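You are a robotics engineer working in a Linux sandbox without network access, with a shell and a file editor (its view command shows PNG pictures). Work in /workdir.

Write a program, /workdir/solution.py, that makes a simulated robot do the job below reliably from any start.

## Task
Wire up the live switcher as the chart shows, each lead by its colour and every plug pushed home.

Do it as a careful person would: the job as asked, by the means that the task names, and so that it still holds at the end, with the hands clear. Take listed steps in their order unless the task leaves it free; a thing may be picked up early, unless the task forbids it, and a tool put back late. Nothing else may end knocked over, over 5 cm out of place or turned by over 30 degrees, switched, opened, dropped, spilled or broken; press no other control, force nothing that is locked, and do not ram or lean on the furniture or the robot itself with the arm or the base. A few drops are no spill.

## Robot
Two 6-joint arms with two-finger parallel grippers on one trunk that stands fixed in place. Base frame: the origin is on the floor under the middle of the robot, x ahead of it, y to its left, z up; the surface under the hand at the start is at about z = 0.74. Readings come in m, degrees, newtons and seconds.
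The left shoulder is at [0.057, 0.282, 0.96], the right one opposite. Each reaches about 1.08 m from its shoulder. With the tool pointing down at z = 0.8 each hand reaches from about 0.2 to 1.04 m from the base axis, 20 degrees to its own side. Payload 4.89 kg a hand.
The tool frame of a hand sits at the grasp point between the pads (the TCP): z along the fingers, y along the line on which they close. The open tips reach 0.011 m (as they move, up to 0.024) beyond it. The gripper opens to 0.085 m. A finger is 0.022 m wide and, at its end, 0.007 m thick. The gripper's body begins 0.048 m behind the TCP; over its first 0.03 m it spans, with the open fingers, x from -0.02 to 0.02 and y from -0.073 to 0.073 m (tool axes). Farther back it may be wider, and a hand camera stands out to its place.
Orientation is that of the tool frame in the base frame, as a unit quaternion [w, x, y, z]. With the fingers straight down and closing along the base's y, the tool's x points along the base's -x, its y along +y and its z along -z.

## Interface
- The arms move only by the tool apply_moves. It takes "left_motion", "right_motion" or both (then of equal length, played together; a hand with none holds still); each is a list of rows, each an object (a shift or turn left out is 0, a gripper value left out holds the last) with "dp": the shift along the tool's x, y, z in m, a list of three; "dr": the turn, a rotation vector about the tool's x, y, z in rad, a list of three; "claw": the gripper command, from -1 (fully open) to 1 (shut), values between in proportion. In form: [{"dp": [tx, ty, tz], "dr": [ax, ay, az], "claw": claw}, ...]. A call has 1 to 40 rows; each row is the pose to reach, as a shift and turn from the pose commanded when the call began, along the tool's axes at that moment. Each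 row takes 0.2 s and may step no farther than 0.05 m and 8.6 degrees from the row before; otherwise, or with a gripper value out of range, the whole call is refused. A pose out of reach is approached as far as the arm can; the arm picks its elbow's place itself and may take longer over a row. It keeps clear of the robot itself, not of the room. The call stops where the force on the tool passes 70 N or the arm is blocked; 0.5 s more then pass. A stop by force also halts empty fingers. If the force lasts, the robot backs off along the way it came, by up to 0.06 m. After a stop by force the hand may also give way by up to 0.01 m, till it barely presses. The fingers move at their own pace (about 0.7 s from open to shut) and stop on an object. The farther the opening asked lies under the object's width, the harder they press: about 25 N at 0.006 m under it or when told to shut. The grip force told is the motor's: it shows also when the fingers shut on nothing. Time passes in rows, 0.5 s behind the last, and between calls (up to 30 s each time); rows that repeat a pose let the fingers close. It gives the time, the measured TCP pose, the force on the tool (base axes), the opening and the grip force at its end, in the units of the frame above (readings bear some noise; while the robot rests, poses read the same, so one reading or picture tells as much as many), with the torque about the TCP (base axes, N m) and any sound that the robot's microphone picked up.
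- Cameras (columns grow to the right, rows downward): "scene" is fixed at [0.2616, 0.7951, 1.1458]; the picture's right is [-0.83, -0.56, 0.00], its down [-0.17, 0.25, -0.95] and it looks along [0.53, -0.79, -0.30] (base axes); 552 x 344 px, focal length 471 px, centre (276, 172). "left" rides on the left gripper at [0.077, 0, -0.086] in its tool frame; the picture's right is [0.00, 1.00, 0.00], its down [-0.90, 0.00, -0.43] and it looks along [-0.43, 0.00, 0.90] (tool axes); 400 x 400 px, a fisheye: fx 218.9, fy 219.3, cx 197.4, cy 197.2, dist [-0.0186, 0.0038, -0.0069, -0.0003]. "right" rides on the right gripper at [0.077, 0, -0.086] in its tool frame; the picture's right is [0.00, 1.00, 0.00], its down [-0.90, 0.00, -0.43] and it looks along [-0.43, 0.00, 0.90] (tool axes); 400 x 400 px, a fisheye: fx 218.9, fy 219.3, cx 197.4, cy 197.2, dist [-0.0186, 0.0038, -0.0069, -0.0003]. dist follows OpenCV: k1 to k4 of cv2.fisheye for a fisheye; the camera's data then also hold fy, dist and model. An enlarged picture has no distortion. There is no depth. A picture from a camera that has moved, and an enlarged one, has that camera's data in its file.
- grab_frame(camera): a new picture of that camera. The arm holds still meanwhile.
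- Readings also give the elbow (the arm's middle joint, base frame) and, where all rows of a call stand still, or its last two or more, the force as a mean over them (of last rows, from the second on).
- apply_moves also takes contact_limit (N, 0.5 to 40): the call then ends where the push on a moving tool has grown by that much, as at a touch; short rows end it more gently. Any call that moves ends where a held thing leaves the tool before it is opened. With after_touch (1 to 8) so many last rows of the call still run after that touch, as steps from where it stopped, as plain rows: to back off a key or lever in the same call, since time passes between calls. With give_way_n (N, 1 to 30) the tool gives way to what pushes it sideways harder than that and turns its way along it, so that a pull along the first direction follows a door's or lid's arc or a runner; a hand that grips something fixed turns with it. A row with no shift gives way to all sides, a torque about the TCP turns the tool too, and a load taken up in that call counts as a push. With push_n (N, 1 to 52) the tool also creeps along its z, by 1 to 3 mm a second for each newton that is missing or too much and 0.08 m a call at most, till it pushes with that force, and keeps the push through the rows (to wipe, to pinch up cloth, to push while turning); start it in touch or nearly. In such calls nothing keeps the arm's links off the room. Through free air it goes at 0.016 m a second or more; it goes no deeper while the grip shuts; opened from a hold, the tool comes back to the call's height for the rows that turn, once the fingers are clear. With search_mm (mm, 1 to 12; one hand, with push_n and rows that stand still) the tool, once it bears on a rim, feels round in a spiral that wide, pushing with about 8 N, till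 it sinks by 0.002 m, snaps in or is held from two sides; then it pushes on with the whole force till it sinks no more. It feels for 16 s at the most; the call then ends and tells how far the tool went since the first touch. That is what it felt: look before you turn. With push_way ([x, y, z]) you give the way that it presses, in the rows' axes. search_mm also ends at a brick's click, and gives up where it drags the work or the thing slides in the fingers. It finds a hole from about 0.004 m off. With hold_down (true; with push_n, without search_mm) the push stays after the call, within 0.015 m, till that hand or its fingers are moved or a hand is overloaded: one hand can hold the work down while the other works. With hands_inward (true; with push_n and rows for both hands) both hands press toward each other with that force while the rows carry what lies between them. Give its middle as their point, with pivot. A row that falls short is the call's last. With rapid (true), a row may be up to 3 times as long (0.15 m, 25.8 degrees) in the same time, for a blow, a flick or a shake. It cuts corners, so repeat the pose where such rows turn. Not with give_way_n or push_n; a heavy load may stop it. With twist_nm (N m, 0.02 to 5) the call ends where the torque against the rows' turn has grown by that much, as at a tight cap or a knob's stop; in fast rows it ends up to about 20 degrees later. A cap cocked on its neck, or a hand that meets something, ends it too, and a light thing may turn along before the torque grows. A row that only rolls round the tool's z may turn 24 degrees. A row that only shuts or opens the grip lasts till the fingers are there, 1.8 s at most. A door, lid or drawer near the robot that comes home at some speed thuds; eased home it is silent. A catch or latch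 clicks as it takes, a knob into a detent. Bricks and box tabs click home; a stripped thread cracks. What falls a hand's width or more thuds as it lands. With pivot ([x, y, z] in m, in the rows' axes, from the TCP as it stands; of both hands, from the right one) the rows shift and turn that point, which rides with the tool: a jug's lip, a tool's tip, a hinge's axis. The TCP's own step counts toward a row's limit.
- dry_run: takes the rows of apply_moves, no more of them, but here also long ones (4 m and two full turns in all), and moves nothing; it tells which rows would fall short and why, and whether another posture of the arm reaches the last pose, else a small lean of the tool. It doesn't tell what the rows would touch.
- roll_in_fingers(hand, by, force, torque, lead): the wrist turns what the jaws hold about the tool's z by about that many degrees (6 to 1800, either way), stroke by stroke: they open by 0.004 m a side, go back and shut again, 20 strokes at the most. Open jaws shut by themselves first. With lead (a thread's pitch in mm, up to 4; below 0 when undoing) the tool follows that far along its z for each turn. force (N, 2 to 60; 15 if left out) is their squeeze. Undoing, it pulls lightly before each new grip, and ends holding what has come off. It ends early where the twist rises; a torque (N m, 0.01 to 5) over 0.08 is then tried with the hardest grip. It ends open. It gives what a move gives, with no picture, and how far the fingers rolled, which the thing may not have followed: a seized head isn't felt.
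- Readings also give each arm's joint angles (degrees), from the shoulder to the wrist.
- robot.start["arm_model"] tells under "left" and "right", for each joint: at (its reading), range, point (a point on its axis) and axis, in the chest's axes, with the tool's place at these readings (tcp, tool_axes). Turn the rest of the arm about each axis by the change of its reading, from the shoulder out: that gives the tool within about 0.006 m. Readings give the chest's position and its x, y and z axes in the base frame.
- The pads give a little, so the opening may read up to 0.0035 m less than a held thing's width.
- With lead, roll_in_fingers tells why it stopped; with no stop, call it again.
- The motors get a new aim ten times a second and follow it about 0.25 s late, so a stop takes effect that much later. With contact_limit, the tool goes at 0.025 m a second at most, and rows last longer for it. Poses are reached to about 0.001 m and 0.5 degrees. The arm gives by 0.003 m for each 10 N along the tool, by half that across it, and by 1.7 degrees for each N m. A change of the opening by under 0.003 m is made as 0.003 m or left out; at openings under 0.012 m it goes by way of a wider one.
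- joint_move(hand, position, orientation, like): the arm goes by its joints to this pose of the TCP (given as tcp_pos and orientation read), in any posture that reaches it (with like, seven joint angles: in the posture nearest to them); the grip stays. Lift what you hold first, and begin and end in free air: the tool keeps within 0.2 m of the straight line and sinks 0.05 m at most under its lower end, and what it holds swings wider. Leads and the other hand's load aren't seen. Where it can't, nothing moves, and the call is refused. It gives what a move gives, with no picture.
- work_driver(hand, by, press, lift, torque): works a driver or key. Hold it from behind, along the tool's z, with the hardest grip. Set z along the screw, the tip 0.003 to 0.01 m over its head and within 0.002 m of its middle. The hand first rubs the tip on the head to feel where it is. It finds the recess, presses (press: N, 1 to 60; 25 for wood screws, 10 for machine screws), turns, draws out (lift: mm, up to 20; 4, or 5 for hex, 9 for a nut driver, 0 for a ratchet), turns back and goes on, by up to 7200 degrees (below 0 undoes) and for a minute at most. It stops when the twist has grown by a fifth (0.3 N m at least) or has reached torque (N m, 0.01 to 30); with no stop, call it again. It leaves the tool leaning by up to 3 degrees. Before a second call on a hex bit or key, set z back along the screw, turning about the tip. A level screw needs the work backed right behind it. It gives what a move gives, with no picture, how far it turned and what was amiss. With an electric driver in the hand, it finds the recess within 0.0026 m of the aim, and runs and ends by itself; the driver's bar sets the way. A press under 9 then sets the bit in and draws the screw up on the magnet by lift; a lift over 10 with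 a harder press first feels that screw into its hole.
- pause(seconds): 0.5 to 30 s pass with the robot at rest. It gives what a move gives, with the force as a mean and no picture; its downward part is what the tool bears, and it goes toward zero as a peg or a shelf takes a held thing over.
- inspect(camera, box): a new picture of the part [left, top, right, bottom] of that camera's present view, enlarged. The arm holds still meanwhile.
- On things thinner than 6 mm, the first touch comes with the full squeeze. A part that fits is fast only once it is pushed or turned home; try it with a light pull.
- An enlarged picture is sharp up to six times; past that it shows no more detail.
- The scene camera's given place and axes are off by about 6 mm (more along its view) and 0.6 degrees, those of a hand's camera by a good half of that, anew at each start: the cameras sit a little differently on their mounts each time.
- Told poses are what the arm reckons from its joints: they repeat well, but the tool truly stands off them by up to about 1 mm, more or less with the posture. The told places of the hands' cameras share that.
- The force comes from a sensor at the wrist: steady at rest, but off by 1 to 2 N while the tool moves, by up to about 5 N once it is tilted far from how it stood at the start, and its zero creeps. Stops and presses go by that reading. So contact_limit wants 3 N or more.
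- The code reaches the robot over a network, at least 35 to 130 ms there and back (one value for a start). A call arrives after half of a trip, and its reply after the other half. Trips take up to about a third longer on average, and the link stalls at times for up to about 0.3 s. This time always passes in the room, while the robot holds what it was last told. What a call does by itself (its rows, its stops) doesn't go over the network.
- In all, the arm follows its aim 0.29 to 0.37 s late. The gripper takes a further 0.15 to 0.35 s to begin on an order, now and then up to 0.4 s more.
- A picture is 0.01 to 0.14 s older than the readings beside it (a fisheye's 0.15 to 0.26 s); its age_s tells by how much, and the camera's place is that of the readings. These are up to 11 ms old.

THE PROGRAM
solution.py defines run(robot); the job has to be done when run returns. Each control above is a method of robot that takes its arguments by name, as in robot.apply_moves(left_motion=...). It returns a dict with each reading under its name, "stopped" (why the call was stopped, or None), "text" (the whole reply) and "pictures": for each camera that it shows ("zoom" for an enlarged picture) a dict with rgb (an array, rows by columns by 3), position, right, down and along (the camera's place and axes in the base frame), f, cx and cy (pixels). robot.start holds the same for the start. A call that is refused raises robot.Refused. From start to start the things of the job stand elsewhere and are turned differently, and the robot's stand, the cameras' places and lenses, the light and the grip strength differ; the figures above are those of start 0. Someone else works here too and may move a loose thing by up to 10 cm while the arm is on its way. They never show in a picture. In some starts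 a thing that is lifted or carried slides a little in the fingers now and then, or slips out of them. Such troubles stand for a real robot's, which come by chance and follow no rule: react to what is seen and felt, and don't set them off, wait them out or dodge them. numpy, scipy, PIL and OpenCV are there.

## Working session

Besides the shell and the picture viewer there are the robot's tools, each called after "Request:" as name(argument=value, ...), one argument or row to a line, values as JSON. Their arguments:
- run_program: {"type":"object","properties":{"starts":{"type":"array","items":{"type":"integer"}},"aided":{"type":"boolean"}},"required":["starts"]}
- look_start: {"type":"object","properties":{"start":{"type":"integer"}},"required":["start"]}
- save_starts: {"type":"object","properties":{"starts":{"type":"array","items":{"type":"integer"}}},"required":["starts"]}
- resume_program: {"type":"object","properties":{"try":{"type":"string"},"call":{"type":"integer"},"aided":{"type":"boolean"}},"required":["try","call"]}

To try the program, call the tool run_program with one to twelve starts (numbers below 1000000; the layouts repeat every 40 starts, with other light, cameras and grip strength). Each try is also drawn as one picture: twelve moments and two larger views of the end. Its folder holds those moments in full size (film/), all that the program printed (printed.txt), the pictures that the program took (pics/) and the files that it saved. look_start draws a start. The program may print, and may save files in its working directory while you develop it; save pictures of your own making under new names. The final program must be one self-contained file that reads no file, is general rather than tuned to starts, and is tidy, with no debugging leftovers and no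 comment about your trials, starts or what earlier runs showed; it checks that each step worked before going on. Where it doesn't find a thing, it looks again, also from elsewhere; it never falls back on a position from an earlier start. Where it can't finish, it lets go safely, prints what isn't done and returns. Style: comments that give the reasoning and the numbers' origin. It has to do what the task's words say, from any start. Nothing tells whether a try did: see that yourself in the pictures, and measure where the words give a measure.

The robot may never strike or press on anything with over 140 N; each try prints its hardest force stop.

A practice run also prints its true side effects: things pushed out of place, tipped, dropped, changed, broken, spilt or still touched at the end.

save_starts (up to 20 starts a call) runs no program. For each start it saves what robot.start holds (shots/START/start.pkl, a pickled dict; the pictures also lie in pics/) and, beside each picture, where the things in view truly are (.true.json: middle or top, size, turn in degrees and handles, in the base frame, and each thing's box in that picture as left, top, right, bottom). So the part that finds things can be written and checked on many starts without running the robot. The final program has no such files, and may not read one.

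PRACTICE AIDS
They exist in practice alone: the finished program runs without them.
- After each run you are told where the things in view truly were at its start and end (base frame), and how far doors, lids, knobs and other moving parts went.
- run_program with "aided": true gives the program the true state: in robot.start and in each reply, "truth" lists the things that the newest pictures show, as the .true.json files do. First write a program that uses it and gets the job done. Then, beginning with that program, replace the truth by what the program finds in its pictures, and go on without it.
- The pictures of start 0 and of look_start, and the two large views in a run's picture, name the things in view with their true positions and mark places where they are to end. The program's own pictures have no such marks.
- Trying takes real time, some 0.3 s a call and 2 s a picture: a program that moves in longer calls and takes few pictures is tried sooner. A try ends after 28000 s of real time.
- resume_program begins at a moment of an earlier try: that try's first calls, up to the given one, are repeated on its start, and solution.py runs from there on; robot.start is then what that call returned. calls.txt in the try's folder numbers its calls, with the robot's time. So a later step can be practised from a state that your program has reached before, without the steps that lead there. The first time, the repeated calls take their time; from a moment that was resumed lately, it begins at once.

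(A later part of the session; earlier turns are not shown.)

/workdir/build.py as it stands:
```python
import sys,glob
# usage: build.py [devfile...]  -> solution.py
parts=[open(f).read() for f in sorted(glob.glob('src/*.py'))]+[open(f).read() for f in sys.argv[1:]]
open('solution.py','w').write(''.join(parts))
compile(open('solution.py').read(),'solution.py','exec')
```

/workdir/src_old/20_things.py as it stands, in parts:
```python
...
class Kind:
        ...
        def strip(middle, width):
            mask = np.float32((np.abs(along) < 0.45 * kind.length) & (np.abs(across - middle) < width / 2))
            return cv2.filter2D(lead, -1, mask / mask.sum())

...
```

Request:
run_program(
  starts=[30,31,32,33,34,35,36,37,38,39],
)

```text
start 30: the program ran to its end; ended at 567 s after 304 calls; force stops 0; side effects: none; picture: runs/033_start30/film.png
truly, at the start (base frame, m): yellow lead middle [0.641, 0.168, 0.743]; yellow plug middle [0.687, 0.381, 0.746], turned -75.0 degrees; yellow plug middle [0.786, 0.004, 0.746], turned -75.0 degrees; green lead middle [0.688, 0.18, 0.743]; green plug middle [0.788, 0.263, 0.747], turned -105.0 degrees; green plug middle [0.736, 0.059, 0.747], turned -105.0 degrees; blue lead middle [0.581, -0.219, 0.737]; blue plug middle [0.64, -0.009, 0.746], turned -79.0 degrees; blue plug middle [0.713, -0.392, 0.746], turned -79.0 degrees; orange lead middle [0.705, -0.294, 0.747]; orange plug middle [0.755, -0.183, 0.745], turned -81.0 degrees; orange plug middle [0.786, -0.391, 0.745], turned -81.0 degrees; monitor middle [0.906, -0.375, 0.842], turned -91.0 degrees; recorder middle [0.919, -0.225, 0.775], turned -90.0 degrees; remote camera middle [0.92, 0.315, 0.817], turned -90.0 degrees; desk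 microphone middle [0.911, 0.181, 0.872], turned -94.0 degrees
truly, at the end (base frame, m): yellow lead middle [0.723, 0.136, 0.758]; yellow plug middle [0.834, 0.314, 0.78], turned -90.0 degrees; yellow plug middle [0.834, -0.041, 0.78], turned -90.0 degrees; green lead middle [0.747, 0.135, 0.772]; green plug middle [0.843, 0.183, 0.78], turned -94.0 degrees; green plug middle [0.845, 0.084, 0.78], turned -89.0 degrees; blue lead middle [0.701, -0.223, 0.758]; blue plug middle [0.834, -0.083, 0.78], turned -90.0 degrees; blue plug middle [0.822, -0.373, 0.78], turned -92.0 degrees; orange lead middle [0.749, -0.169, 0.775]; orange plug middle [0.834, -0.125, 0.78], turned -91.0 degrees; orange plug middle [0.834, -0.226, 0.78], turned -90.0 degrees; desk microphone middle [0.918, 0.179, 0.872], turned -93.0 degrees; monitor middle [0.908, -0.375, 0.842], turned -92.0 degrees; remote camera middle [0.92, 0.315, 0.817], turned -90.0 degrees; recorder middle [0.92, -0.225, 0.775], turned -90.0 degrees
chart: CAMERA OUT - yellow - SWITCHER CAM 2
chart: RECORDER USB - orange - SWITCHER USB
chart: MICROPHONE OUT - green - SWITCHER MIC
chart: MONITOR IN - blue - SWITCHER OUT
done: every plug is home

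start 31: the program ran to its end; ended at 579 s after 311 calls; force stops 0; side effects: none; picture: runs/033_start31/film.png
truly, at the start (base frame, m): yellow lead middle [0.733, 0.206, 0.743]; yellow plug middle [0.83, 0.402, 0.746], turned -90.0 degrees; yellow plug middle [0.833, 0.012, 0.746], turned -90.0 degrees; green lead middle [0.747, 0.154, 0.743]; green plug middle [0.815, 0.265, 0.747], turned -86.0 degrees; green plug middle [0.831, 0.055, 0.747], turned -86.0 degrees; blue lead middle [0.66, -0.252, 0.742]; blue plug middle [0.813, -0.097, 0.746], turned -108.0 degrees; blue plug middle [0.692, -0.468, 0.746], turned -108.0 degrees; orange lead middle [0.694, -0.305, 0.743]; orange plug middle [0.751, -0.195, 0.745], turned -85.0 degrees; orange plug middle [0.769, -0.404, 0.745], turned -85.0 degrees; monitor middle [0.969, -0.42, 0.842], turned -90.0 degrees; recorder middle [0.969, -0.275, 0.775], turned -90.0 degrees
truly, at the end (base frame, m): yellow lead middle [0.774, 0.087, 0.757]; yellow plug middle [0.885, 0.265, 0.78], turned -90.0 degrees; yellow plug middle [0.884, -0.091, 0.78], turned -90.0 degrees; green lead middle [0.788, 0.076, 0.771]; green plug middle [0.876, 0.127, 0.78], turned -92.0 degrees; green plug middle [0.895, 0.034, 0.78], turned -90.0 degrees; blue lead middle [0.757, -0.275, 0.757]; blue plug middle [0.884, -0.133, 0.78], turned -90.0 degrees; blue plug middle [0.884, -0.421, 0.78], turned -90.0 degrees; orange lead middle [0.799, -0.223, 0.767]; orange plug middle [0.884, -0.175, 0.78], turned -91.0 degrees; orange plug middle [0.884, -0.276, 0.78], turned -90.0 degrees; desk microphone middle [0.952, 0.125, 0.872], turned -92.0 degrees; remote camera middle [0.971, 0.265, 0.817], turned -90.0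 degrees; recorder middle [0.97, -0.275, 0.775], turned -90.0 degrees; monitor middle [0.97, -0.42, 0.842], turned -90.0 degrees
chart: CAMERA OUT - yellow - SWITCHER CAM 2
chart: RECORDER USB - orange - SWITCHER USB
chart: MICROPHONE OUT - green - SWITCHER MIC
chart: MONITOR IN - blue - SWITCHER OUT
done: every plug is home

start 32: the program ran to its end; ended at 623 s after 338 calls; force stops 0; side effects: none; picture: runs/033_start32/film.png
truly, at the start (base frame, m): yellow lead middle [0.62, 0.063, 0.707]; yellow plug middle [0.682, 0.269, 0.751], turned -68.0 degrees; yellow plug middle [0.731, -0.119, 0.75], turned -94.0 degrees; green lead middle [0.727, 0.219, 0.743]; green plug middle [0.828, 0.3, 0.747], turned -105.0 degrees; green plug middle [0.774, 0.098, 0.747], turned -105.0 degrees; blue lead middle [0.677, -0.194, 0.743]; blue plug middle [0.797, -0.015, 0.746], turned -99.0 degrees; blue plug middle [0.747, -0.402, 0.746], turned -98.0 degrees; orange lead middle [0.767, -0.245, 0.743]; orange plug middle [0.833, -0.14, 0.745], turned -90.0 degrees; orange plug middle [0.833, -0.35, 0.745], turned -90.0 degrees; recorder middle [0.963, -0.223, 0.775], turned -91.0 degrees; monitor middle [0.96, -0.379, 0.842], turned -96.0 degrees
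truly, at the end (base frame, m): yellow lead middle [0.773, 0.137, 0.757]; yellow plug middle [0.884, 0.314, 0.78], turned -90.0 degrees; yellow plug middle [0.884, -0.041, 0.78], turned -90.0 degrees; green lead middle [0.797, 0.13, 0.771]; green plug middle [0.895, 0.179, 0.78], turned -90.0 degrees; green plug middle [0.895, 0.084, 0.78], turned -89.0 degrees; blue lead middle [0.752, -0.218, 0.758]; blue plug middle [0.884, -0.083, 0.78], turned -90.0 degrees; blue plug middle [0.876, -0.37, 0.78], turned -96.0 degrees; orange lead middle [0.797, -0.17, 0.767]; orange plug middle [0.884, -0.125, 0.78], turned -91.0 degrees; orange plug middle [0.881, -0.222, 0.78], turned -91.0 degrees; desk microphone middle [0.97, 0.179, 0.872], turned -90.0 degrees; monitor middle [0.961, -0.379, 0.842], turned -96.0 degrees; recorder middle [0.967, -0.223, 0.775], turned -91.0 degrees; remote camera middle [0.97, 0.315, 0.817], turned -90.0 degrees
chart: CAMERA OUT - yellow - SWITCHER CAM 2
chart: RECORDER USB - orange - SWITCHER USB
chart: MICROPHONE OUT - green - SWITCHER MIC
chart: MONITOR IN - blue - SWITCHER OUT
done: every plug is home

start 33: the program ran to its end; ended at 576 s after 309 calls; force stops 0; side effects: none; picture: runs/033_start33/film.png
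truly, at the start (base frame, m): yellow lead middle [0.654, 0.201, 0.744]; yellow plug middle [0.759, 0.393, 0.746], turned -89.0 degrees; yellow plug middle [0.755, 0.004, 0.746], turned -93.0 degrees; green lead middle [0.653, 0.2, 0.744]; green plug middle [0.761, 0.283, 0.747], turned -102.0 degrees; green plug middle [0.695, 0.085, 0.747], turned -102.0 degrees; blue lead middle [0.607, -0.228, 0.743]; blue plug middle [0.681, -0.023, 0.746], turned -83.0 degrees; blue plug middle [0.727, -0.411, 0.746], turned -83.0 degrees; orange lead middle [0.648, -0.259, 0.743]; orange plug middle [0.706, -0.15, 0.745], turned -86.0 degrees; orange plug middle [0.721, -0.359, 0.745], turned -86.0 degrees; desk microphone middle [0.895, 0.179, 0.872], turned -83.0 degrees; remote camera middle [0.918, 0.322, 0.817], turned -89.0 degrees
truly, at the end (base frame, m): yellow lead middle [0.727, 0.142, 0.759]; yellow plug middle [0.832, 0.32, 0.78], turned -90.0 degrees; yellow plug middle [0.834, -0.041, 0.78], turned -90.0 degrees; green lead middle [0.74, 0.12, 0.762]; green plug middle [0.828, 0.17, 0.78], turned -84.0 degrees; green plug middle [0.845, 0.084, 0.78], turned -90.0 degrees; blue lead middle [0.707, -0.225, 0.758]; blue plug middle [0.834, -0.083, 0.78], turned -90.0 degrees; blue plug middle [0.834, -0.37, 0.78], turned -90.0 degrees; orange lead middle [0.746, -0.167, 0.767]; orange plug middle [0.834, -0.125, 0.78], turned -91.0 degrees; orange plug middle [0.83, -0.218, 0.78], turned -89.0 degrees; desk microphone middle [0.903, 0.179, 0.872], turned -83.0 degrees; recorder middle [0.916, -0.217, 0.775], turned -90.0 degrees; remote camera middle [0.918, 0.322, 0.817], turned -89.0 degrees; monitor middle [0.92, -0.37, 0.842], turned -90.0 degrees
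chart: CAMERA OUT - yellow - SWITCHER CAM 2
chart: RECORDER USB - orange - SWITCHER USB
chart: MICROPHONE OUT - green - SWITCHER MIC
chart: MONITOR IN - blue - SWITCHER OUT
done: every plug is home

start 34: the program ran to its end; ended at 559 s after 298 calls; force stops 0; side effects: none; picture: runs/033_start34/film.png
truly, at the start (base frame, m): yellow lead middle [0.684, 0.246, 0.743]; yellow plug middle [0.793, 0.435, 0.746], turned -93.0 degrees; yellow plug middle [0.771, 0.046, 0.746], turned -93.0 degrees; green lead middle [0.69, 0.182, 0.743]; green plug middle [0.753, 0.296, 0.747], turned -83.0 degrees; green plug middle [0.779, 0.088, 0.747], turned -83.0 degrees; blue lead middle [0.624, -0.237, 0.743]; blue plug middle [0.661, -0.022, 0.746], turned -73.0 degrees; blue plug middle [0.774, -0.395, 0.746], turned -73.0 degrees; orange lead middle [0.662, -0.203, 0.743]; orange plug middle [0.729, -0.098, 0.745], turned -90.0 degrees; orange plug middle [0.728, -0.308, 0.745], turned -90.0 degrees; remote camera middle [0.92, 0.315, 0.817], turned -90.0 degrees; desk microphone middle [0.91, 0.172, 0.872], turned -92.0 degrees
truly, at the end (base frame, m): yellow lead middle [0.723, 0.136, 0.757]; yellow plug middle [0.834, 0.314, 0.78], turned -90.0 degrees; yellow plug middle [0.834, -0.041, 0.78], turned -90.0 degrees; green lead middle [0.746, 0.129, 0.769]; green plug middle [0.842, 0.175, 0.78], turned -93.0 degrees; green plug middle [0.845, 0.085, 0.78], turned -90.0 degrees; blue lead middle [0.707, -0.225, 0.758]; blue plug middle [0.834, -0.083, 0.78], turned -90.0 degrees; blue plug middle [0.834, -0.37, 0.78], turned -90.0 degrees; orange lead middle [0.744, -0.168, 0.768]; orange plug middle [0.834, -0.125, 0.78],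 turned -91.0 degrees; orange plug middle [0.826, -0.219, 0.78], turned -88.0 degrees; desk microphone middle [0.918, 0.172, 0.872], turned -93.0 degrees; recorder middle [0.912, -0.217, 0.775], turned -89.0 degrees; remote camera middle [0.92, 0.315, 0.817], turned -90.0 degrees; monitor middle [0.92, -0.37, 0.842], turned -90.0 degrees
chart: CAMERA OUT - yellow - SWITCHER CAM 2
chart: RECORDER USB - orange - SWITCHER USB
chart: MICROPHONE OUT - green - SWITCHER MIC
chart: MONITOR IN - blue - SWITCHER OUT
done: every plug is home

start 35: the program ran to its end; ended at 557 s after 330 calls; force stops 0; side effects: none; picture: runs/033_start35/film.png
truly, at the start (base frame, m): yellow lead middle [0.734, 0.191, 0.743]; yellow plug middle [0.825, 0.39, 0.746], turned -88.0 degrees; yellow plug middle [0.84, 0.0, 0.746], turned -88.0 degrees; green lead middle [0.751, 0.186, 0.743]; green plug middle [0.838, 0.282, 0.747], turned -96.0 degrees; green plug middle [0.816, 0.074, 0.747], turned -96.0 degrees; blue lead middle [0.712, -0.293, 0.743]; blue plug middle [0.783, -0.087, 0.746], turned -82.0 degrees; blue plug middle [0.835, -0.473, 0.746], turned -82.0 degrees; orange lead middle [0.737, -0.314, 0.743]; orange plug middle [0.749, -0.19, 0.745], turned -63.0 degrees; orange plug middle [0.843, -0.378, 0.745], turned -63.0 degrees; monitor middle [0.969, -0.42, 0.842], turned -90.0 degrees; recorder middle [0.969, -0.275, 0.775], turned -90.0 degrees
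truly, at the end (base frame, m): yellow lead middle [0.774, 0.087, 0.757]; yellow plug middle [0.885, 0.265, 0.78], turned -90.0 degrees; yellow plug middle [0.884, -0.091, 0.78], turned -90.0 degrees; green lead middle [0.797, 0.081, 0.77]; green plug middle [0.895, 0.13, 0.78], turned -90.0 degrees; green plug middle [0.895, 0.034, 0.78], turned -89.0 degrees; blue lead middle [0.757, -0.275, 0.758]; blue plug middle [0.884, -0.133, 0.78], turned -90.0 degrees; blue plug middle [0.884, -0.421, 0.78], turned -90.0 degrees; orange lead middle [0.798, -0.223, 0.768]; orange plug middle [0.884, -0.175, 0.78], turned -91.0 degrees; orange plug middle [0.884, -0.276, 0.78], turned -90.0 degrees; desk microphone middle [0.971, 0.13, 0.872], turned -90.0 degrees; remote camera middle [0.971, 0.265, 0.817], turned -90.0 degrees; recorder middle [0.97, -0.275, 0.775], turned -90.0 degrees; monitor middle [0.97, -0.42, 0.842], turned -90.0 degrees
chart: CAMERA OUT - yellow - SWITCHER CAM 2
chart: RECORDER USB - orange - SWITCHER USB
chart: MICROPHONE OUT - green - SWITCHER MIC
chart: MONITOR IN - blue - SWITCHER OUT
done: every plug is home

start 36: the program ran to its end; ended at 928 s after 464 calls; force stops 0; side effects: none; picture: runs/033_start36/film.png
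truly, at the start (base frame, m): yellow lead middle [0.661, 0.021, 0.742]; yellow plug middle [0.706, 0.229, 0.746], turned -73.0 degrees; yellow plug middle [0.822, -0.105, 0.746], turned -62.0 degrees; green lead middle [0.713, 0.092, 0.743]; green plug middle [0.781, 0.203, 0.747], turned -85.0 degrees; green plug middle [0.798, -0.006, 0.747], turned -85.0 degrees; blue lead middle [0.656, -0.268, 0.743]; blue plug middle [0.757, -0.075, 0.746], turned -91.0 degrees; blue plug middle [0.752, -0.465, 0.746], turned -91.0 degrees; orange lead middle [0.75, -0.338, 0.743]; orange plug middle [0.784, -0.219, 0.745], turned -74.0 degrees; orange plug middle [0.843, -0.42, 0.745], turned -74.0 degrees; monitor middle [0.965, -0.427, 0.842], turned -94.0 degrees; recorder middle [0.969, -0.275, 0.775], turned -90.0 degrees
truly, at the end (base frame, m): yellow lead middle [0.811, 0.048, 0.774]; yellow plug middle [0.883, 0.265, 0.78], turned -88.0 degrees; yellow plug middle [0.884, -0.09, 0.78], turned -91.0 degrees; green lead middle [0.798, 0.074, 0.762]; green plug middle [0.892, 0.12, 0.78], turned -87.0 degrees; green plug middle [0.895, 0.035, 0.78], turned -89.0 degrees; blue lead middle [0.76, -0.261, 0.756]; blue plug middle [0.884, -0.133, 0.779], turned -90.0 degrees; blue plug middle [0.88, -0.421, 0.78], turned -94.0 degrees; orange lead middle [0.799, -0.222, 0.767]; orange plug middle [0.884, -0.174, 0.78], turned -92.0 degrees; orange plug middle [0.884, -0.275, 0.78], turned -90.0 degrees; desk microphone middle [0.968, 0.125, 0.872], turned -86.0 degrees; remote camera middle [0.969, 0.267, 0.817], turned -89.0 degrees; recorder middle [0.97, -0.275, 0.775], turned -90.0 degrees; monitor middle [0.966, -0.427, 0.842], turned -94.0 degrees
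chart: CAMERA OUT - yellow - SWITCHER CAM 2
chart: RECORDER USB - orange - SWITCHER USB
chart: MICROPHONE OUT - green - SWITCHER MIC
chart: MONITOR IN - blue - SWITCHER OUT
once more, as the yellow plug came out of SWITCHER CAM 2
done: every plug is home

start 37: the program ran to its end; ended at 777 s after 430 calls; force stops 0; side effects: none; picture: runs/033_start37/film.png
truly, at the start (base frame, m): yellow lead middle [0.644, 0.222, 0.743]; yellow plug middle [0.796, 0.379, 0.746], turned -108.0 degrees; yellow plug middle [0.679, 0.007, 0.746], turned -107.0 degrees; green lead middle [0.681, 0.205, 0.743]; green plug middle [0.742, 0.32, 0.747], turned -82.0 degrees; green plug middle [0.772, 0.112, 0.747], turned -82.0 degrees; blue lead middle [0.651, -0.277, 0.743]; blue plug middle [0.731, -0.075, 0.746], turned -85.0 degrees; blue plug middle [0.765, -0.463, 0.746], turned -85.0 degrees; orange lead middle [0.719, -0.247, 0.743]; orange plug middle [0.77, -0.134, 0.745], turned -82.0 degrees; orange plug middle [0.8, -0.341, 0.745], turned -82.0 degrees; desk microphone middle [0.92, 0.18, 0.872], turned -90.0 degrees; remote camera middle [0.92, 0.315, 0.817], turned -90.0 degrees; switcher middle [0.919, -0.02, 0.78], turned -90.0 degrees
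truly, at the end (base frame, m): yellow lead middle [0.723, 0.136, 0.757]; yellow plug middle [0.835, 0.314, 0.78], turned -90.0 degrees; yellow plug middle [0.834, -0.041, 0.78], turned -90.0 degrees; green lead middle [0.747, 0.13, 0.771]; green plug middle [0.845, 0.179, 0.78], turned -90.0 degrees; green plug middle [0.845, 0.084, 0.78], turned -90.0 degrees; blue lead middle [0.707, -0.225, 0.758]; blue plug middle [0.834, -0.083, 0.78], turned -90.0 degrees; blue plug middle [0.834, -0.37, 0.78], turned -90.0 degrees; orange lead middle [0.748, -0.172, 0.769]; orange plug middle [0.834, -0.125, 0.78], turned -91.0 degrees; orange plug middle [0.834, -0.225, 0.78], turned -90.0 degrees; desk microphone middle [0.92, 0.179, 0.872], turned -90.0 degrees; remote camera middle [0.921, 0.315, 0.817], turned -90.0 degrees; recorder middle [0.92, -0.225, 0.775], turned -90.0 degrees; monitor middle [0.92, -0.37, 0.842], turned -90.0 degrees
chart: CAMERA OUT - yellow - SWITCHER CAM 2
chart: RECORDER USB - orange - SWITCHER USB
chart: MICROPHONE OUT - green - SWITCHER MIC
chart: MONITOR IN - blue - SWITCHER OUT
once more, as the yellow plug doesn't sit squarely between the fingers
done: every plug is home

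start 38: the program ran to its end; ended at 559 s after 316 calls; force stops 0; side effects: none; picture: runs/033_start38/film.png
truly, at the start (base frame, m): yellow lead middle [0.668, 0.127, 0.743]; yellow plug middle [0.741, 0.323, 0.746], turned -91.0 degrees; yellow plug middle [0.767, -0.064, 0.746], turned -86.0 degrees; green lead middle [0.677, 0.109, 0.747]; green plug middle [0.737, 0.206, 0.747], turned -94.0 degrees; green plug middle [0.776, 0.043, 0.747], turned -66.0 degrees; blue lead middle [0.637, -0.298, 0.743]; blue plug middle [0.774, -0.128, 0.746], turned -102.0 degrees; blue plug middle [0.691, -0.51, 0.746], turned -102.0 degrees; orange lead middle [0.697, -0.278, 0.743]; orange plug middle [0.793, -0.2, 0.745], turned -109.0 degrees; orange plug middle [0.726, -0.399, 0.745], turned -109.0 degrees
truly, at the end (base frame, m): yellow lead middle [0.724, 0.086, 0.758]; yellow plug middle [0.835, 0.264, 0.78], turned -90.0 degrees; yellow plug middle [0.834, -0.091, 0.78], turned -90.0 degrees; green lead middle [0.747, 0.086, 0.772]; green plug middle [0.843, 0.135, 0.78], turned -93.0 degrees; green plug middle [0.845, 0.034, 0.78], turned -90.0 degrees; blue lead middle [0.707, -0.277, 0.758]; blue plug middle [0.834, -0.133, 0.78], turned -90.0 degrees; blue plug middle [0.832, -0.424, 0.78], turned -89.0 degrees; orange lead middle [0.749, -0.224, 0.767]; orange plug middle [0.834, -0.175, 0.78], turned -91.0 degrees; orange plug middle [0.834, -0.276, 0.78], turned -89.0 degrees; desk microphone middle [0.919, 0.131, 0.872], turned -93.0 degrees; remote camera middle [0.921, 0.264, 0.817], turned -90.0 degrees; recorder middle [0.92, -0.275, 0.775], turned -90.0 degrees; monitor middle [0.918, -0.423, 0.842], turned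 -89.0 degrees
chart: CAMERA OUT - yellow - SWITCHER CAM 2
chart: RECORDER USB - orange - SWITCHER USB
chart: MICROPHONE OUT - green - SWITCHER MIC
chart: MONITOR IN - blue - SWITCHER OUT
done: every plug is home

start 39: the program ran to its end; ended at 594 s after 311 calls; force stops 0; side effects: none; picture: runs/033_start39/film.png
truly, at the start (base frame, m): yellow lead middle [0.671, 0.304, 0.743]; yellow plug middle [0.737, 0.506, 0.746], turned -85.0 degrees; yellow plug middle [0.792, 0.124, 0.746], turned -80.0 degrees; green lead middle [0.658, 0.299, 0.747]; green plug middle [0.748, 0.384, 0.747], turned -104.0 degrees; green plug middle [0.725, 0.2, 0.747], turned -87.0 degrees; blue lead middle [0.601, -0.118, 0.742]; blue plug middle [0.737, 0.052, 0.746], turned -102.0 degrees; blue plug middle [0.656, -0.33, 0.746], turned -102.0 degrees; orange lead middle [0.68, -0.182, 0.743]; orange plug middle [0.733, -0.07, 0.745], turned -83.0 degrees; orange plug middle [0.758, -0.279, 0.745], turned -83.0 degrees; recorder middle [0.867, -0.119, 0.775], turned -92.0 degrees; monitor middle [0.919, -0.27, 0.842], turned -90.0 degrees; desk microphone middle [0.906, 0.279, 0.872], turned -84.0 degrees; remote camera middle [0.92, 0.415, 0.817], turned -90.0 degrees
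truly, at the end (base frame, m): yellow lead middle [0.724, 0.236, 0.757]; yellow plug middle [0.835, 0.415, 0.78], turned -90.0 degrees; yellow plug middle [0.834, 0.058, 0.78], turned -90.0 degrees; green lead middle [0.746, 0.224, 0.769]; green plug middle [0.842, 0.275, 0.78], turned -86.0 degrees; green plug middle [0.845, 0.184, 0.78], turned -90.0 degrees; blue lead middle [0.707, -0.125, 0.758]; blue plug middle [0.834, 0.016, 0.78], turned -90.0 degrees; blue plug middle [0.834, -0.27, 0.78], turned -90.0 degrees; orange lead middle [0.748, -0.068, 0.768]; orange plug middle [0.834, -0.025, 0.78], turned -91.0 degrees; orange plug middle [0.833, -0.12, 0.78], turned -90.0 degrees; desk microphone middle [0.918, 0.28, 0.872], turned -86.0 degrees; remote camera middle [0.921, 0.415, 0.817], turned -90.0 degrees; recorder middle [0.919, -0.122, 0.775], turned -91.0 degrees; monitor middle [0.92, -0.27, 0.842], turned -90.0 degrees
chart: CAMERA OUT - yellow - SWITCHER CAM 2
chart: RECORDER USB - orange - SWITCHER USB
chart: MICROPHONE OUT - green - SWITCHER MIC
chart: MONITOR IN - blue - SWITCHER OUT
done: every plug is home
```

View /workdir/runs/033_start36/film.png

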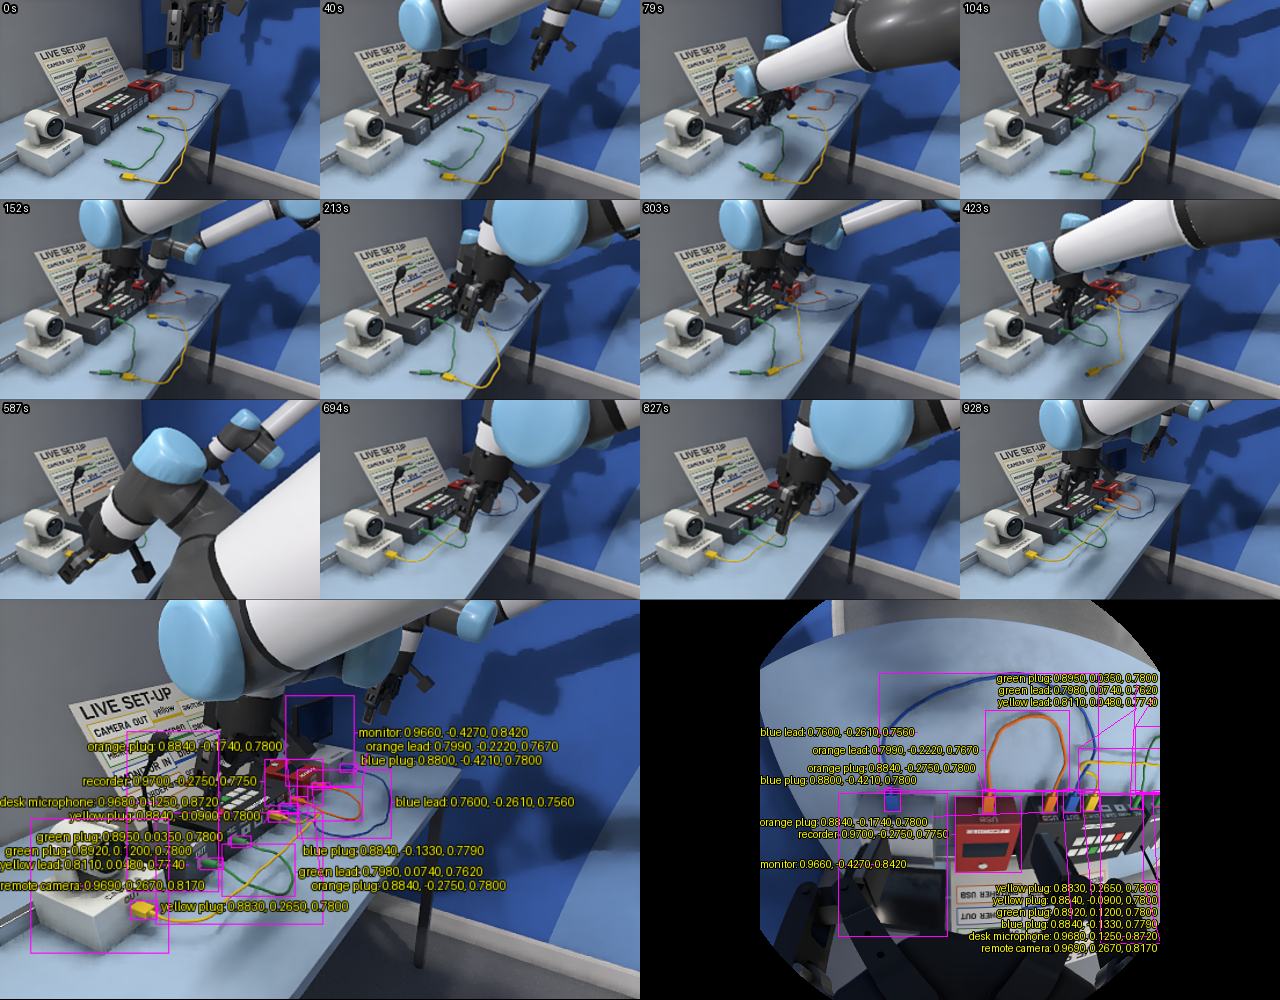

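View /workdir/runs/033_start39/film.png

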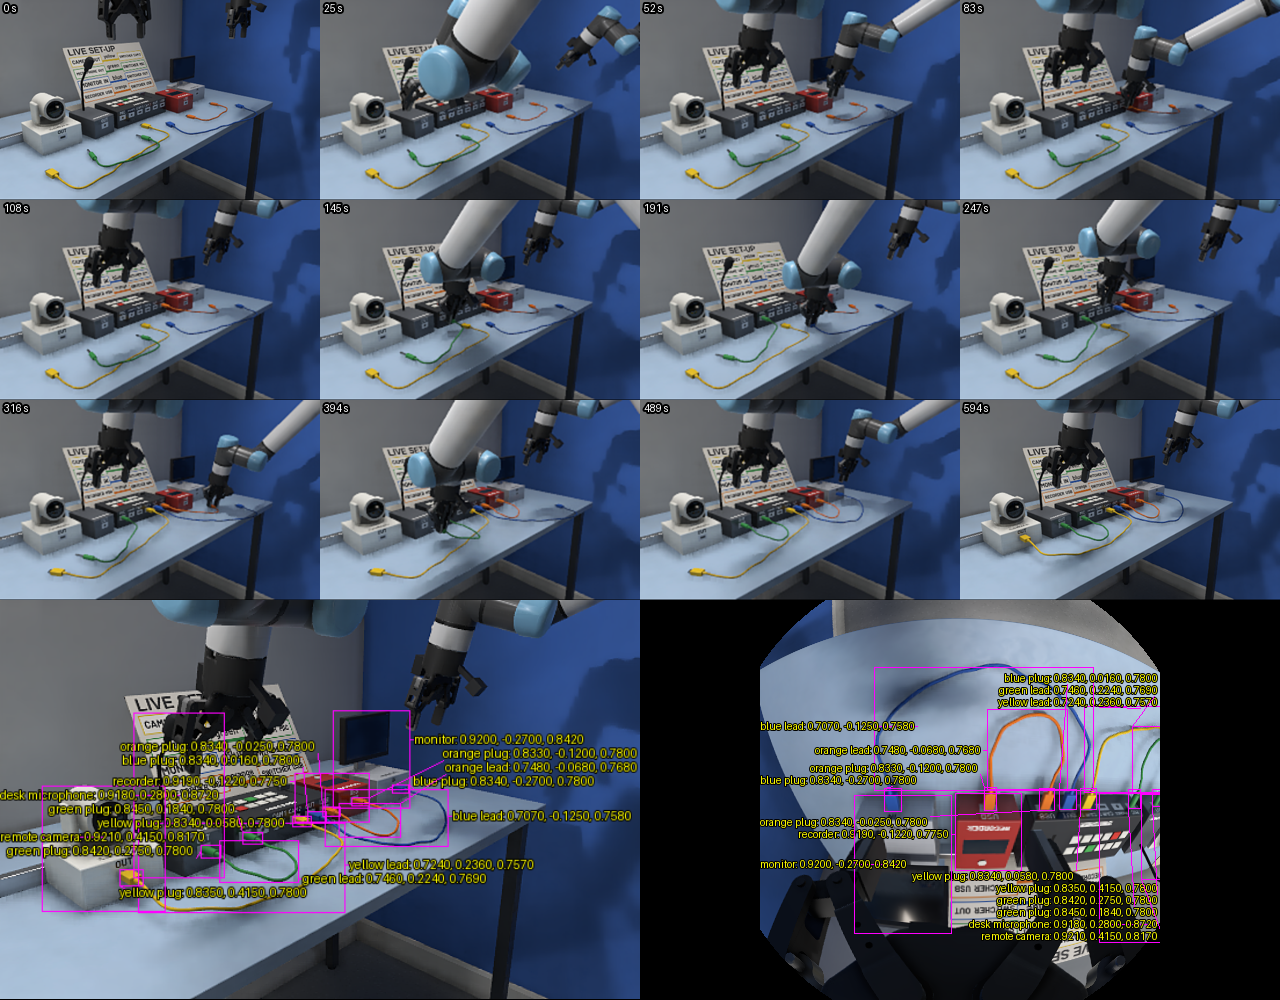

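```bash
cd /workdir && cp solution.py solution_033.py && python3 - <<'E'
import glob,re,collections
res=collections.defaultdict(dict)
for f in sorted(glob.glob('runs/*/log.txt')):
    m=re.search(r'runs/(\d+)_start(\d+)',f)
    if not m: continue
    lay=int(m.group(2))%40
    for l in open(f):
        if '] sockets ' in l:
            items=re.findall(r'([A-Za-z][A-Za-z 0-9]*?) (\d\.\d+) (-?\d\.\d+) (-?\d+)',l.split('] sockets ')[1])
            d={n.strip():(float(x),float(y),int(a)) for n,x,y,a in items}
            sw=[v[0] for k,v in d.items() if k.startswith('sw')]
            if not sw: break
            face=0.85 if max(sw)<0.875 else 0.90
            res[lay][f]={k[:4]:round((face-v[0])*1000) for k,v in d.items() if not k.startswith('sw')}|{'sw':round((face-sum(sw)/len(sw))*1000)}
            break
for lay in sorted(res):
    f=sorted(res[lay])[-1]
    print(lay,dict(sorted(res[lay][f].items())))
E
cat dev/log.py | head -150
```

```text
0 {'CAME': -2, 'MICR': 22, 'MONI': -4, 'RECO': 7, 'sw': -3}
1 {'CAME': -4, 'MICR': 15, 'MONI': 1, 'RECO': 2, 'sw': -3}
2 {'CAME': -4, 'MICR': 32, 'MONI': 0, 'RECO': 16, 'sw': 0}
3 {'CAME': -1, 'MICR': 0, 'MONI': -1, 'RECO': 0, 'sw': -1}
4 {'CAME': 1, 'MICR': 7, 'MONI': 0, 'RECO': 1, 'sw': 1}
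5 {'CAME': 0, 'MICR': 28, 'MONI': 1, 'RECO': 8, 'sw': 0}
6 {'CAME': -3, 'MICR': -1, 'MONI': 3, 'RECO': 2, 'sw': -2}
7 {'CAME': -4, 'MICR': 6, 'MONI': 1, 'RECO': 2, 'sw': 0}
8 {'CAME': 7, 'MICR': 35, 'MONI': -2, 'RECO': 3, 'sw': 0}
9 {'CAME': 1, 'MICR': 2, 'MONI': 1, 'RECO': 2, 'sw': 1}
10 {'CAME': 1, 'MICR': 8, 'MONI': -1, 'RECO': 33, 'sw': 0}
11 {'CAME': 2, 'MICR': 4, 'MONI': -2, 'RECO': -2, 'sw': 1}
12 {'CAME': 2, 'MICR': 15, 'MONI': -1, 'RECO': 26, 'sw': 0}
13 {'CAME': -3, 'MICR': -2, 'MONI': 14, 'RECO': -4, 'sw': -3}
14 {'CAME': -1, 'MICR': 43, 'MONI': 15, 'RECO': 4, 'sw': 2}
15 {'CAME': -4, 'MICR': -1, 'MONI': 3, 'RECO': 15, 'sw': -2}
16 {'CAME': -3, 'MICR': -4, 'MONI': 4, 'RECO': 30, 'sw': 1}
17 {'CAME': 3, 'MICR': 6, 'MONI': 10, 'RECO': -2, 'sw': -1}
18 {'CAME': 1, 'MICR': -1, 'MONI': 1, 'RECO': 2, 'sw': 0}
19 {'CAME': -3, 'MICR': 32, 'MONI': 1, 'RECO': 16, 'sw': 0}
20 {'CAME': -5, 'MICR': -1, 'MONI': 6, 'RECO': 5, 'sw': 6}
21 {'CAME': 2, 'MICR': 0, 'MONI': 19, 'RECO': 0, 'sw': 1}
22 {'CAME': 0, 'MICR': 3, 'MONI': 0, 'RECO': -1, 'sw': 2}
23 {'CAME': 3, 'MICR': 19, 'MONI': 12, 'RECO': -1, 'sw': 0}
24 {'CAME': -1, 'MICR': -2, 'MONI': 1, 'RECO': -1, 'sw': -1}
25 {'CAME': 4, 'MICR': 25, 'MONI': -1, 'RECO': -4, 'sw': 1}
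26 {'CAME': 1, 'MICR': -1, 'MONI': -2, 'RECO': 37, 'sw': -1}
27 {'CAME': 1, 'MICR': 0, 'MONI': 12, 'RECO': 0, 'sw': 1}
28 {'CAME': -3, 'MICR': 7, 'MONI': 4, 'RECO': 5, 'sw': 0}
29 {'CAME': 6, 'MICR': 28, 'MONI': 19, 'RECO': 4, 'sw': 4}


# ---- development logging only
import pickle, time as _time
_run = run
_L = {'views': [], 'T': {}, 'n': 0, 't': 0}
_LOG = open('log.txt', 'w')
def _say(*a): print(f"[{_L['n']} t={_L['t']:.0f}]", *a, file=_LOG, flush=True)
def _f(p): return '(' + ' '.join(f'{x:.4f}' for x in p) + ')'
def _pose(P):
    if P is None: return 'None'
    e = Rotation.from_matrix(P.R).as_euler('ZYX', degrees=True)
    return f"{_f(P.p)} y{e[0]:.1f} p{e[1]:.1f} r{e[2]:.1f}"
def _truth(name, near):
    c = [t for t in _L.get('last', []) if t['name'] == name]
    if not c: return ''
    t = min(c, key=lambda t: np.linalg.norm(np.array(t['centre']) - near))
    return f"TRUE {t['centre']} y{t['yaw']+90:.0f} tilt{t['tilt']}"
def _keep(tag, view, **k):
    d = dict(view.__dict__); d['rgb'] = d['rgb'].astype(np.uint8); _L['views'].append((tag, _L['n'], d, k))
def run(robot):
    class R:
        start = robot.start; Refused = robot.Refused
        def __getattr__(s, name):
            def call(**k):
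                r = getattr(robot, name)(**k); _L['n'] += 1; _L['t'] = r.get('t', _L['t'])
                if 'truth' in r and r.get('pictures'): _L['last'] = r['truth']
                extra = [l for l in r.get('text', '').splitlines() if 'heard' in l or 'felt' in l or 'short' in l or 'left the' in l]
                h = 'left' if 'left_motion' in k else 'right'
                if k.get('contact_limit') == 3: _L['touch'].append((r[h + '_tcp_pos'], bool(r.get('stopped'))))
                if 'push_n' in k or extra or (r.get('stopped') and (k.get('contact_limit', 9) > 4 or _L.get('lg'))):
                    _say('  call', {a: b for a, b in k.items() if 'motion' not in a and a != 'push_way'}, r.get(h + '_tcp_pos'), r.get(h + '_wrist_force'), str(r.get('stopped'))[:110], [e[:160] for e in extra])
                return r
            return call
    g = globals()
    def wrap(name, after, owner=None):
        f = getattr(owner, name) if owner else g[name]
        def w(*a, **k):
            r = f(*a, **k); after(r, *a, **k); return r
        setattr(owner, name, w) if owner else g.__setitem__(name, w)
    def before(name, fn, owner):
        f = getattr(owner, name)
        def w(*a, **k): fn(*a, **k); return f(*a, **k)
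        setattr(owner, name, w)
    names = {HDMI: 'HDMI', USB: 'USB', JACK: 'JACK'}
    def a_lying(r, view, colour, kind, near, yaws=None):
        _keep('check' if yaws is not None else 'lying', view, kind=names[kind], pose=(r[0].p, r[0].R), share=r[1], colour=colour, near=near)
        if yaws is not None: _say(f'  check {colour} {r[1]:.2f}', ((r[0].p - near) * 1000).round(1), f'plug {r[0].yaw:.1f} face {face_yaw(view, near + [kind.length / 2, 0, 0]):.1f}')
    wrap('find_plug', a_lying)
    def a_held(r, view, colour, kind, tool, expected):
        P = tool * r[0]; _keep('held', view, kind=names[kind], pose=(P.p, P.R), share=r[1], colour=colour, tool=(tool.p, tool.R), expected=(expected.p, expected.R))
        c = P([(kind.tip - BOOT) / 2, 0, 0]); d = expected.inverse() * r[0]
        _say(f'  held {r[1]:.2f} mid', _pose(Pose(c, P.R)), 'chg', (d.p * 1000).round(1), f'{gap_between(expected, r[0])[1]:.0f}deg', _truth(colour + ' plug', c))
    wrap('held_plug', a_held)
    def a_sock(r, view, kind, guess, within):
        if within > .003: _say(f'  socket {r[1]:.2f}', _f(r[0].p), f'y{r[0].yaw:.1f} chg', ((r[0].p - guess.p) * 1000).round(1))
        _keep('sock' if within > .003 else 'sock0', view, kind=names[kind], pose=(r[0].p, r[0].R), share=r[1])
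    wrap('fit_socket', a_sock)
    wrap('cord_spots', lambda r, view, colour, clear: _keep('cord', view, pts=np.array([p.p for p in r]).reshape(-1, 3), colour=colour))
    wrap('calibrate', lambda r, s, h: _say('calib', h.side, (h.camera_shift * 1000).round(1), h.desk_colour.round()), Job)
    wrap('find_sockets', lambda r, s: _say('sockets', '; '.join(f"{n.replace('SWITCHER','sw')} {k.pose.p[0]:.3f} {k.pose.p[1]:.3f} {k.pose.yaw:.0f}" for n, k in s.sockets.items())), Job)
    wrap('survey', lambda r, s: _say('survey', '; '.join(c[0] + ' ' + ', '.join(f"{p.p[0]:.3f} {p.p[1]:.3f} {p.yaw:.0f}" for p in ps) for c, ps in r.items())), Job)
    wrap('choose', lambda r, s, l: _say('CHOOSE', r[0], r[1].name, _pose(r[2])), Job)
    wrap('look_around', lambda r, h: _keep('survey', r, side=h.side), Hand)
    wrap('pinch', lambda r, s, h, tool, *w, **kw: _say(f'  pinched {h.side} {(h.pose.p[2]-tool.p[2])*1000:.1f} above, gap {h.gap}', _pose(h.pose)), Job)
    before('set_aside', lambda *a: _say('SET ASIDE'), Job)
    before('let_go', lambda *a: _L.update(lg=1), Job); wrap('let_go', lambda *a: _L.update(lg=0), Job)
    before('pull_clear', lambda *a: _say('PULL CLEAR'), Job)
    before('touch', lambda s, h, mouth, way: _L.update(touch=[], mouth=mouth, way=way), Job)
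    def rel(p): return ((np.array(p) - _L['mouth'].p) @ turn('z', Pose([0,0,0], np.c_[_L['way'], UP, UP]).yaw) * 1000).round(1)
    wrap('touch', lambda r, s, h, mouth, way: _say('  touch', *[f"{rel(p)}{'' if st else ' free'}" for p, st in _L['touch']]), Job)
    wrap('push_home', lambda r, s, h, k, held: _say('  PLUGGED' if k.latched else '  STUCK' if k.plugged else '  MISSED', k.name, _f(k.pose.p), rel(h.pose.p), f"{gap_between(h.pose, _L['mouth'])[1]:.1f}deg"), Job)
    def a_box(r, view, middle, colour, phrases):
        _keep('box', view, middle=(middle.p, middle.R), colour=colour, text=r)
        if not r: _say('  box unread', colour, _f(middle.p))
    wrap('read_box', a_box)
    wrap('read_chart', lambda r, s: _say('chart', '; '.join(f'{c} {a} {b}' for c, (a, b) in s.leads.items())), Job)
    _init = Trouble.__init__
    def init(s, *a): _say('TROUBLE', str(a[0])[:200]); _init(s, *a)
    Trouble.__init__ = init
    _p = print
    g['print'] = lambda *a, **k: None if (not k and (str(a[0]).startswith('chart') or 'snapped' in str(a[0]))) else _p(*[str(x)[:70] if not k else x for x in a], **k)
    try: _run(R())
    finally:
        pickle.dump(_L['views'], open('views.pkl', 'wb')); _say('cpu', round(_time.process_time()))
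```

```bash
cd /workdir && head -5 runs/033_start36/calls.txt | cut -c1-250; grep -n -E 'push_n' runs/033_start36/calls.txt | cut -c1-250; echo; grep -n -E 'push_n' runs/033_start39/calls.txt | cut -c1-250; ls runs/033_start36/pics | wc -l
```

```text
1 2.9 s apply_moves
2 3.0 s inspect
3 6.2 s apply_moves
4 6.3 s inspect
5 6.5 s inspect

358
```

```bash
cd /workdir && python3 build.py dev/log.py && wc -l solution.py
```

```text
1385 solution.py
```

Request:
run_program(
  starts=[36,37,39],
  aided=true,
)

```text
start 36: the program ran to its end; ended at 981 s after 479 calls; force stops 0; side effects: none; picture: runs/034_start36/film.png
truly, at the start (base frame, m): yellow lead middle [0.661, 0.021, 0.742]; yellow plug middle [0.706, 0.229, 0.746], turned -73.0 degrees; yellow plug middle [0.822, -0.105, 0.746], turned -62.0 degrees; green lead middle [0.713, 0.092, 0.743]; green plug middle [0.781, 0.203, 0.747], turned -85.0 degrees; green plug middle [0.798, -0.006, 0.747], turned -85.0 degrees; blue lead middle [0.656, -0.268, 0.743]; blue plug middle [0.757, -0.075, 0.746], turned -91.0 degrees; blue plug middle [0.752, -0.465, 0.746], turned -91.0 degrees; orange lead middle [0.75, -0.338, 0.743]; orange plug middle [0.784, -0.219, 0.745], turned -74.0 degrees; orange plug middle [0.843, -0.42, 0.745], turned -74.0 degrees; monitor middle [0.965, -0.427, 0.842], turned -94.0 degrees; recorder middle [0.969, -0.275, 0.775], turned -90.0 degrees
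truly, at the end (base frame, m): yellow lead middle [0.822, 0.051, 0.788]; yellow plug middle [0.884, 0.267, 0.78], turned -89.0 degrees; yellow plug middle [0.884, -0.091, 0.78], turned -91.0 degrees; green lead middle [0.796, 0.072, 0.767]; green plug middle [0.891, 0.12, 0.78], turned -87.0 degrees; green plug middle [0.895, 0.034, 0.78], turned -89.0 degrees; blue lead middle [0.758, -0.269, 0.757]; blue plug middle [0.883, -0.131, 0.779], turned -95.0 degrees; blue plug middle [0.88, -0.421, 0.78], turned -94.0 degrees; orange lead middle [0.799, -0.222, 0.768]; orange plug middle [0.884, -0.175, 0.78], turned -91.0 degrees; orange plug middle [0.884, -0.275, 0.78], turned -90.0 degrees; desk microphone middle [0.968, 0.125, 0.872], turned -86.0 degrees; remote camera middle [0.97, 0.267, 0.817], turned -90.0 degrees; recorder middle [0.97, -0.275, 0.775], turned -90.0 degrees; monitor middle [0.966, -0.427, 0.842], turned -94.0 degrees
once more, as the yellow plug came out of SWITCHER CAM 2
done: every plug is home

start 37: the program ran to its end; ended at 553 s after 310 calls; force stops 0; side effects: none; picture: runs/034_start37/film.png
truly, at the start (base frame, m): yellow lead middle [0.644, 0.222, 0.743]; yellow plug middle [0.796, 0.379, 0.746], turned -108.0 degrees; yellow plug middle [0.679, 0.007, 0.746], turned -107.0 degrees; green lead middle [0.681, 0.205, 0.743]; green plug middle [0.742, 0.32, 0.747], turned -82.0 degrees; green plug middle [0.772, 0.112, 0.747], turned -82.0 degrees; blue lead middle [0.651, -0.277, 0.743]; blue plug middle [0.731, -0.075, 0.746], turned -85.0 degrees; blue plug middle [0.765, -0.463, 0.746], turned -85.0 degrees; orange lead middle [0.719, -0.247, 0.743]; orange plug middle [0.77, -0.134, 0.745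], turned -82.0 degrees; orange plug middle [0.8, -0.341, 0.745], turned -82.0 degrees; desk microphone middle [0.92, 0.18, 0.872], turned -90.0 degrees; remote camera middle [0.92, 0.315, 0.817], turned -90.0 degrees; switcher middle [0.919, -0.02, 0.78], turned -90.0 degrees
truly, at the end (base frame, m): yellow lead middle [0.723, 0.136, 0.757]; yellow plug middle [0.835, 0.314, 0.78], turned -90.0 degrees; yellow plug middle [0.834, -0.041, 0.78], turned -90.0 degrees; green lead middle [0.747, 0.131, 0.772]; green plug middle [0.845, 0.179, 0.78], turned -90.0 degrees; green plug middle [0.845, 0.084, 0.78], turned -90.0 degrees; blue lead middle [0.707, -0.225, 0.758]; blue plug middle [0.834, -0.083, 0.78], turned -90.0 degrees; blue plug middle [0.834, -0.37, 0.78], turned -90.0 degrees; orange lead middle [0.748, -0.172, 0.769]; orange plug middle [0.834, -0.125, 0.78], turned -91.0 degrees; orange plug middle [0.834, -0.225, 0.78], turned -90.0 degrees; desk microphone middle [0.92, 0.179, 0.872], turned -90.0 degrees; remote camera middle [0.921, 0.315, 0.817], turned -90.0 degrees; recorder middle [0.92, -0.225, 0.775], turned -90.0 degrees; monitor middle [0.92, -0.37, 0.842], turned -90.0 degrees
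done: every plug is home

start 39: the program ran to its end; ended at 752 s after 397 calls; force stops 0; side effects: none; picture: runs/034_start39/film.png
truly, at the start (base frame, m): yellow lead middle [0.671, 0.304, 0.743]; yellow plug middle [0.737, 0.506, 0.746], turned -85.0 degrees; yellow plug middle [0.792, 0.124, 0.746], turned -80.0 degrees; green lead middle [0.658, 0.299, 0.747]; green plug middle [0.748, 0.384, 0.747], turned -104.0 degrees; green plug middle [0.725, 0.2, 0.747], turned -87.0 degrees; blue lead middle [0.601, -0.118, 0.742]; blue plug middle [0.737, 0.052, 0.746], turned -102.0 degrees; blue plug middle [0.656, -0.33, 0.746], turned -102.0 degrees; orange lead middle [0.68, -0.182, 0.743]; orange plug middle [0.733, -0.07, 0.745], turned -83.0 degrees; orange plug middle [0.758, -0.279, 0.745], turned -83.0 degrees; recorder middle [0.867, -0.119, 0.775], turned -92.0 degrees; monitor middle [0.919, -0.27, 0.842], turned -90.0 degrees; desk microphone middle [0.906, 0.279, 0.872], turned -84.0 degrees; remote camera middle [0.92, 0.415, 0.817], turned -90.0 degrees
truly, at the end (base frame, m): yellow lead middle [0.747, 0.212, 0.772]; yellow plug middle [0.835, 0.415, 0.78], turned -90.0 degrees; yellow plug middle [0.829, 0.06, 0.777], turned -94.0 degrees; green lead middle [0.748, 0.222, 0.761]; green plug middle [0.842, 0.273, 0.78], turned -85.0 degrees; green plug middle [0.845, 0.184, 0.78], turned -90.0 degrees; blue lead middle [0.707, -0.124, 0.758]; blue plug middle [0.834, 0.017, 0.78], turned -91.0 degrees; blue plug middle [0.833, -0.27, 0.78], turned -90.0 degrees; orange lead middle [0.727, -0.055, 0.768]; orange plug middle [0.834, -0.025, 0.78], turned -91.0 degrees; orange plug middle [0.785, -0.116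, 0.78], turned -91.0 degrees; recorder middle [0.871, -0.119, 0.775], turned -92.0 degrees; desk microphone middle [0.917, 0.28, 0.872], turned -85.0 degrees; remote camera middle [0.921, 0.415, 0.817], turned -90.0 degrees; monitor middle [0.919, -0.27, 0.842], turned -90.0 degrees
once more, as the left hand was stopped in row 8 (left hand): the held thing left th
done: every plug is home
```

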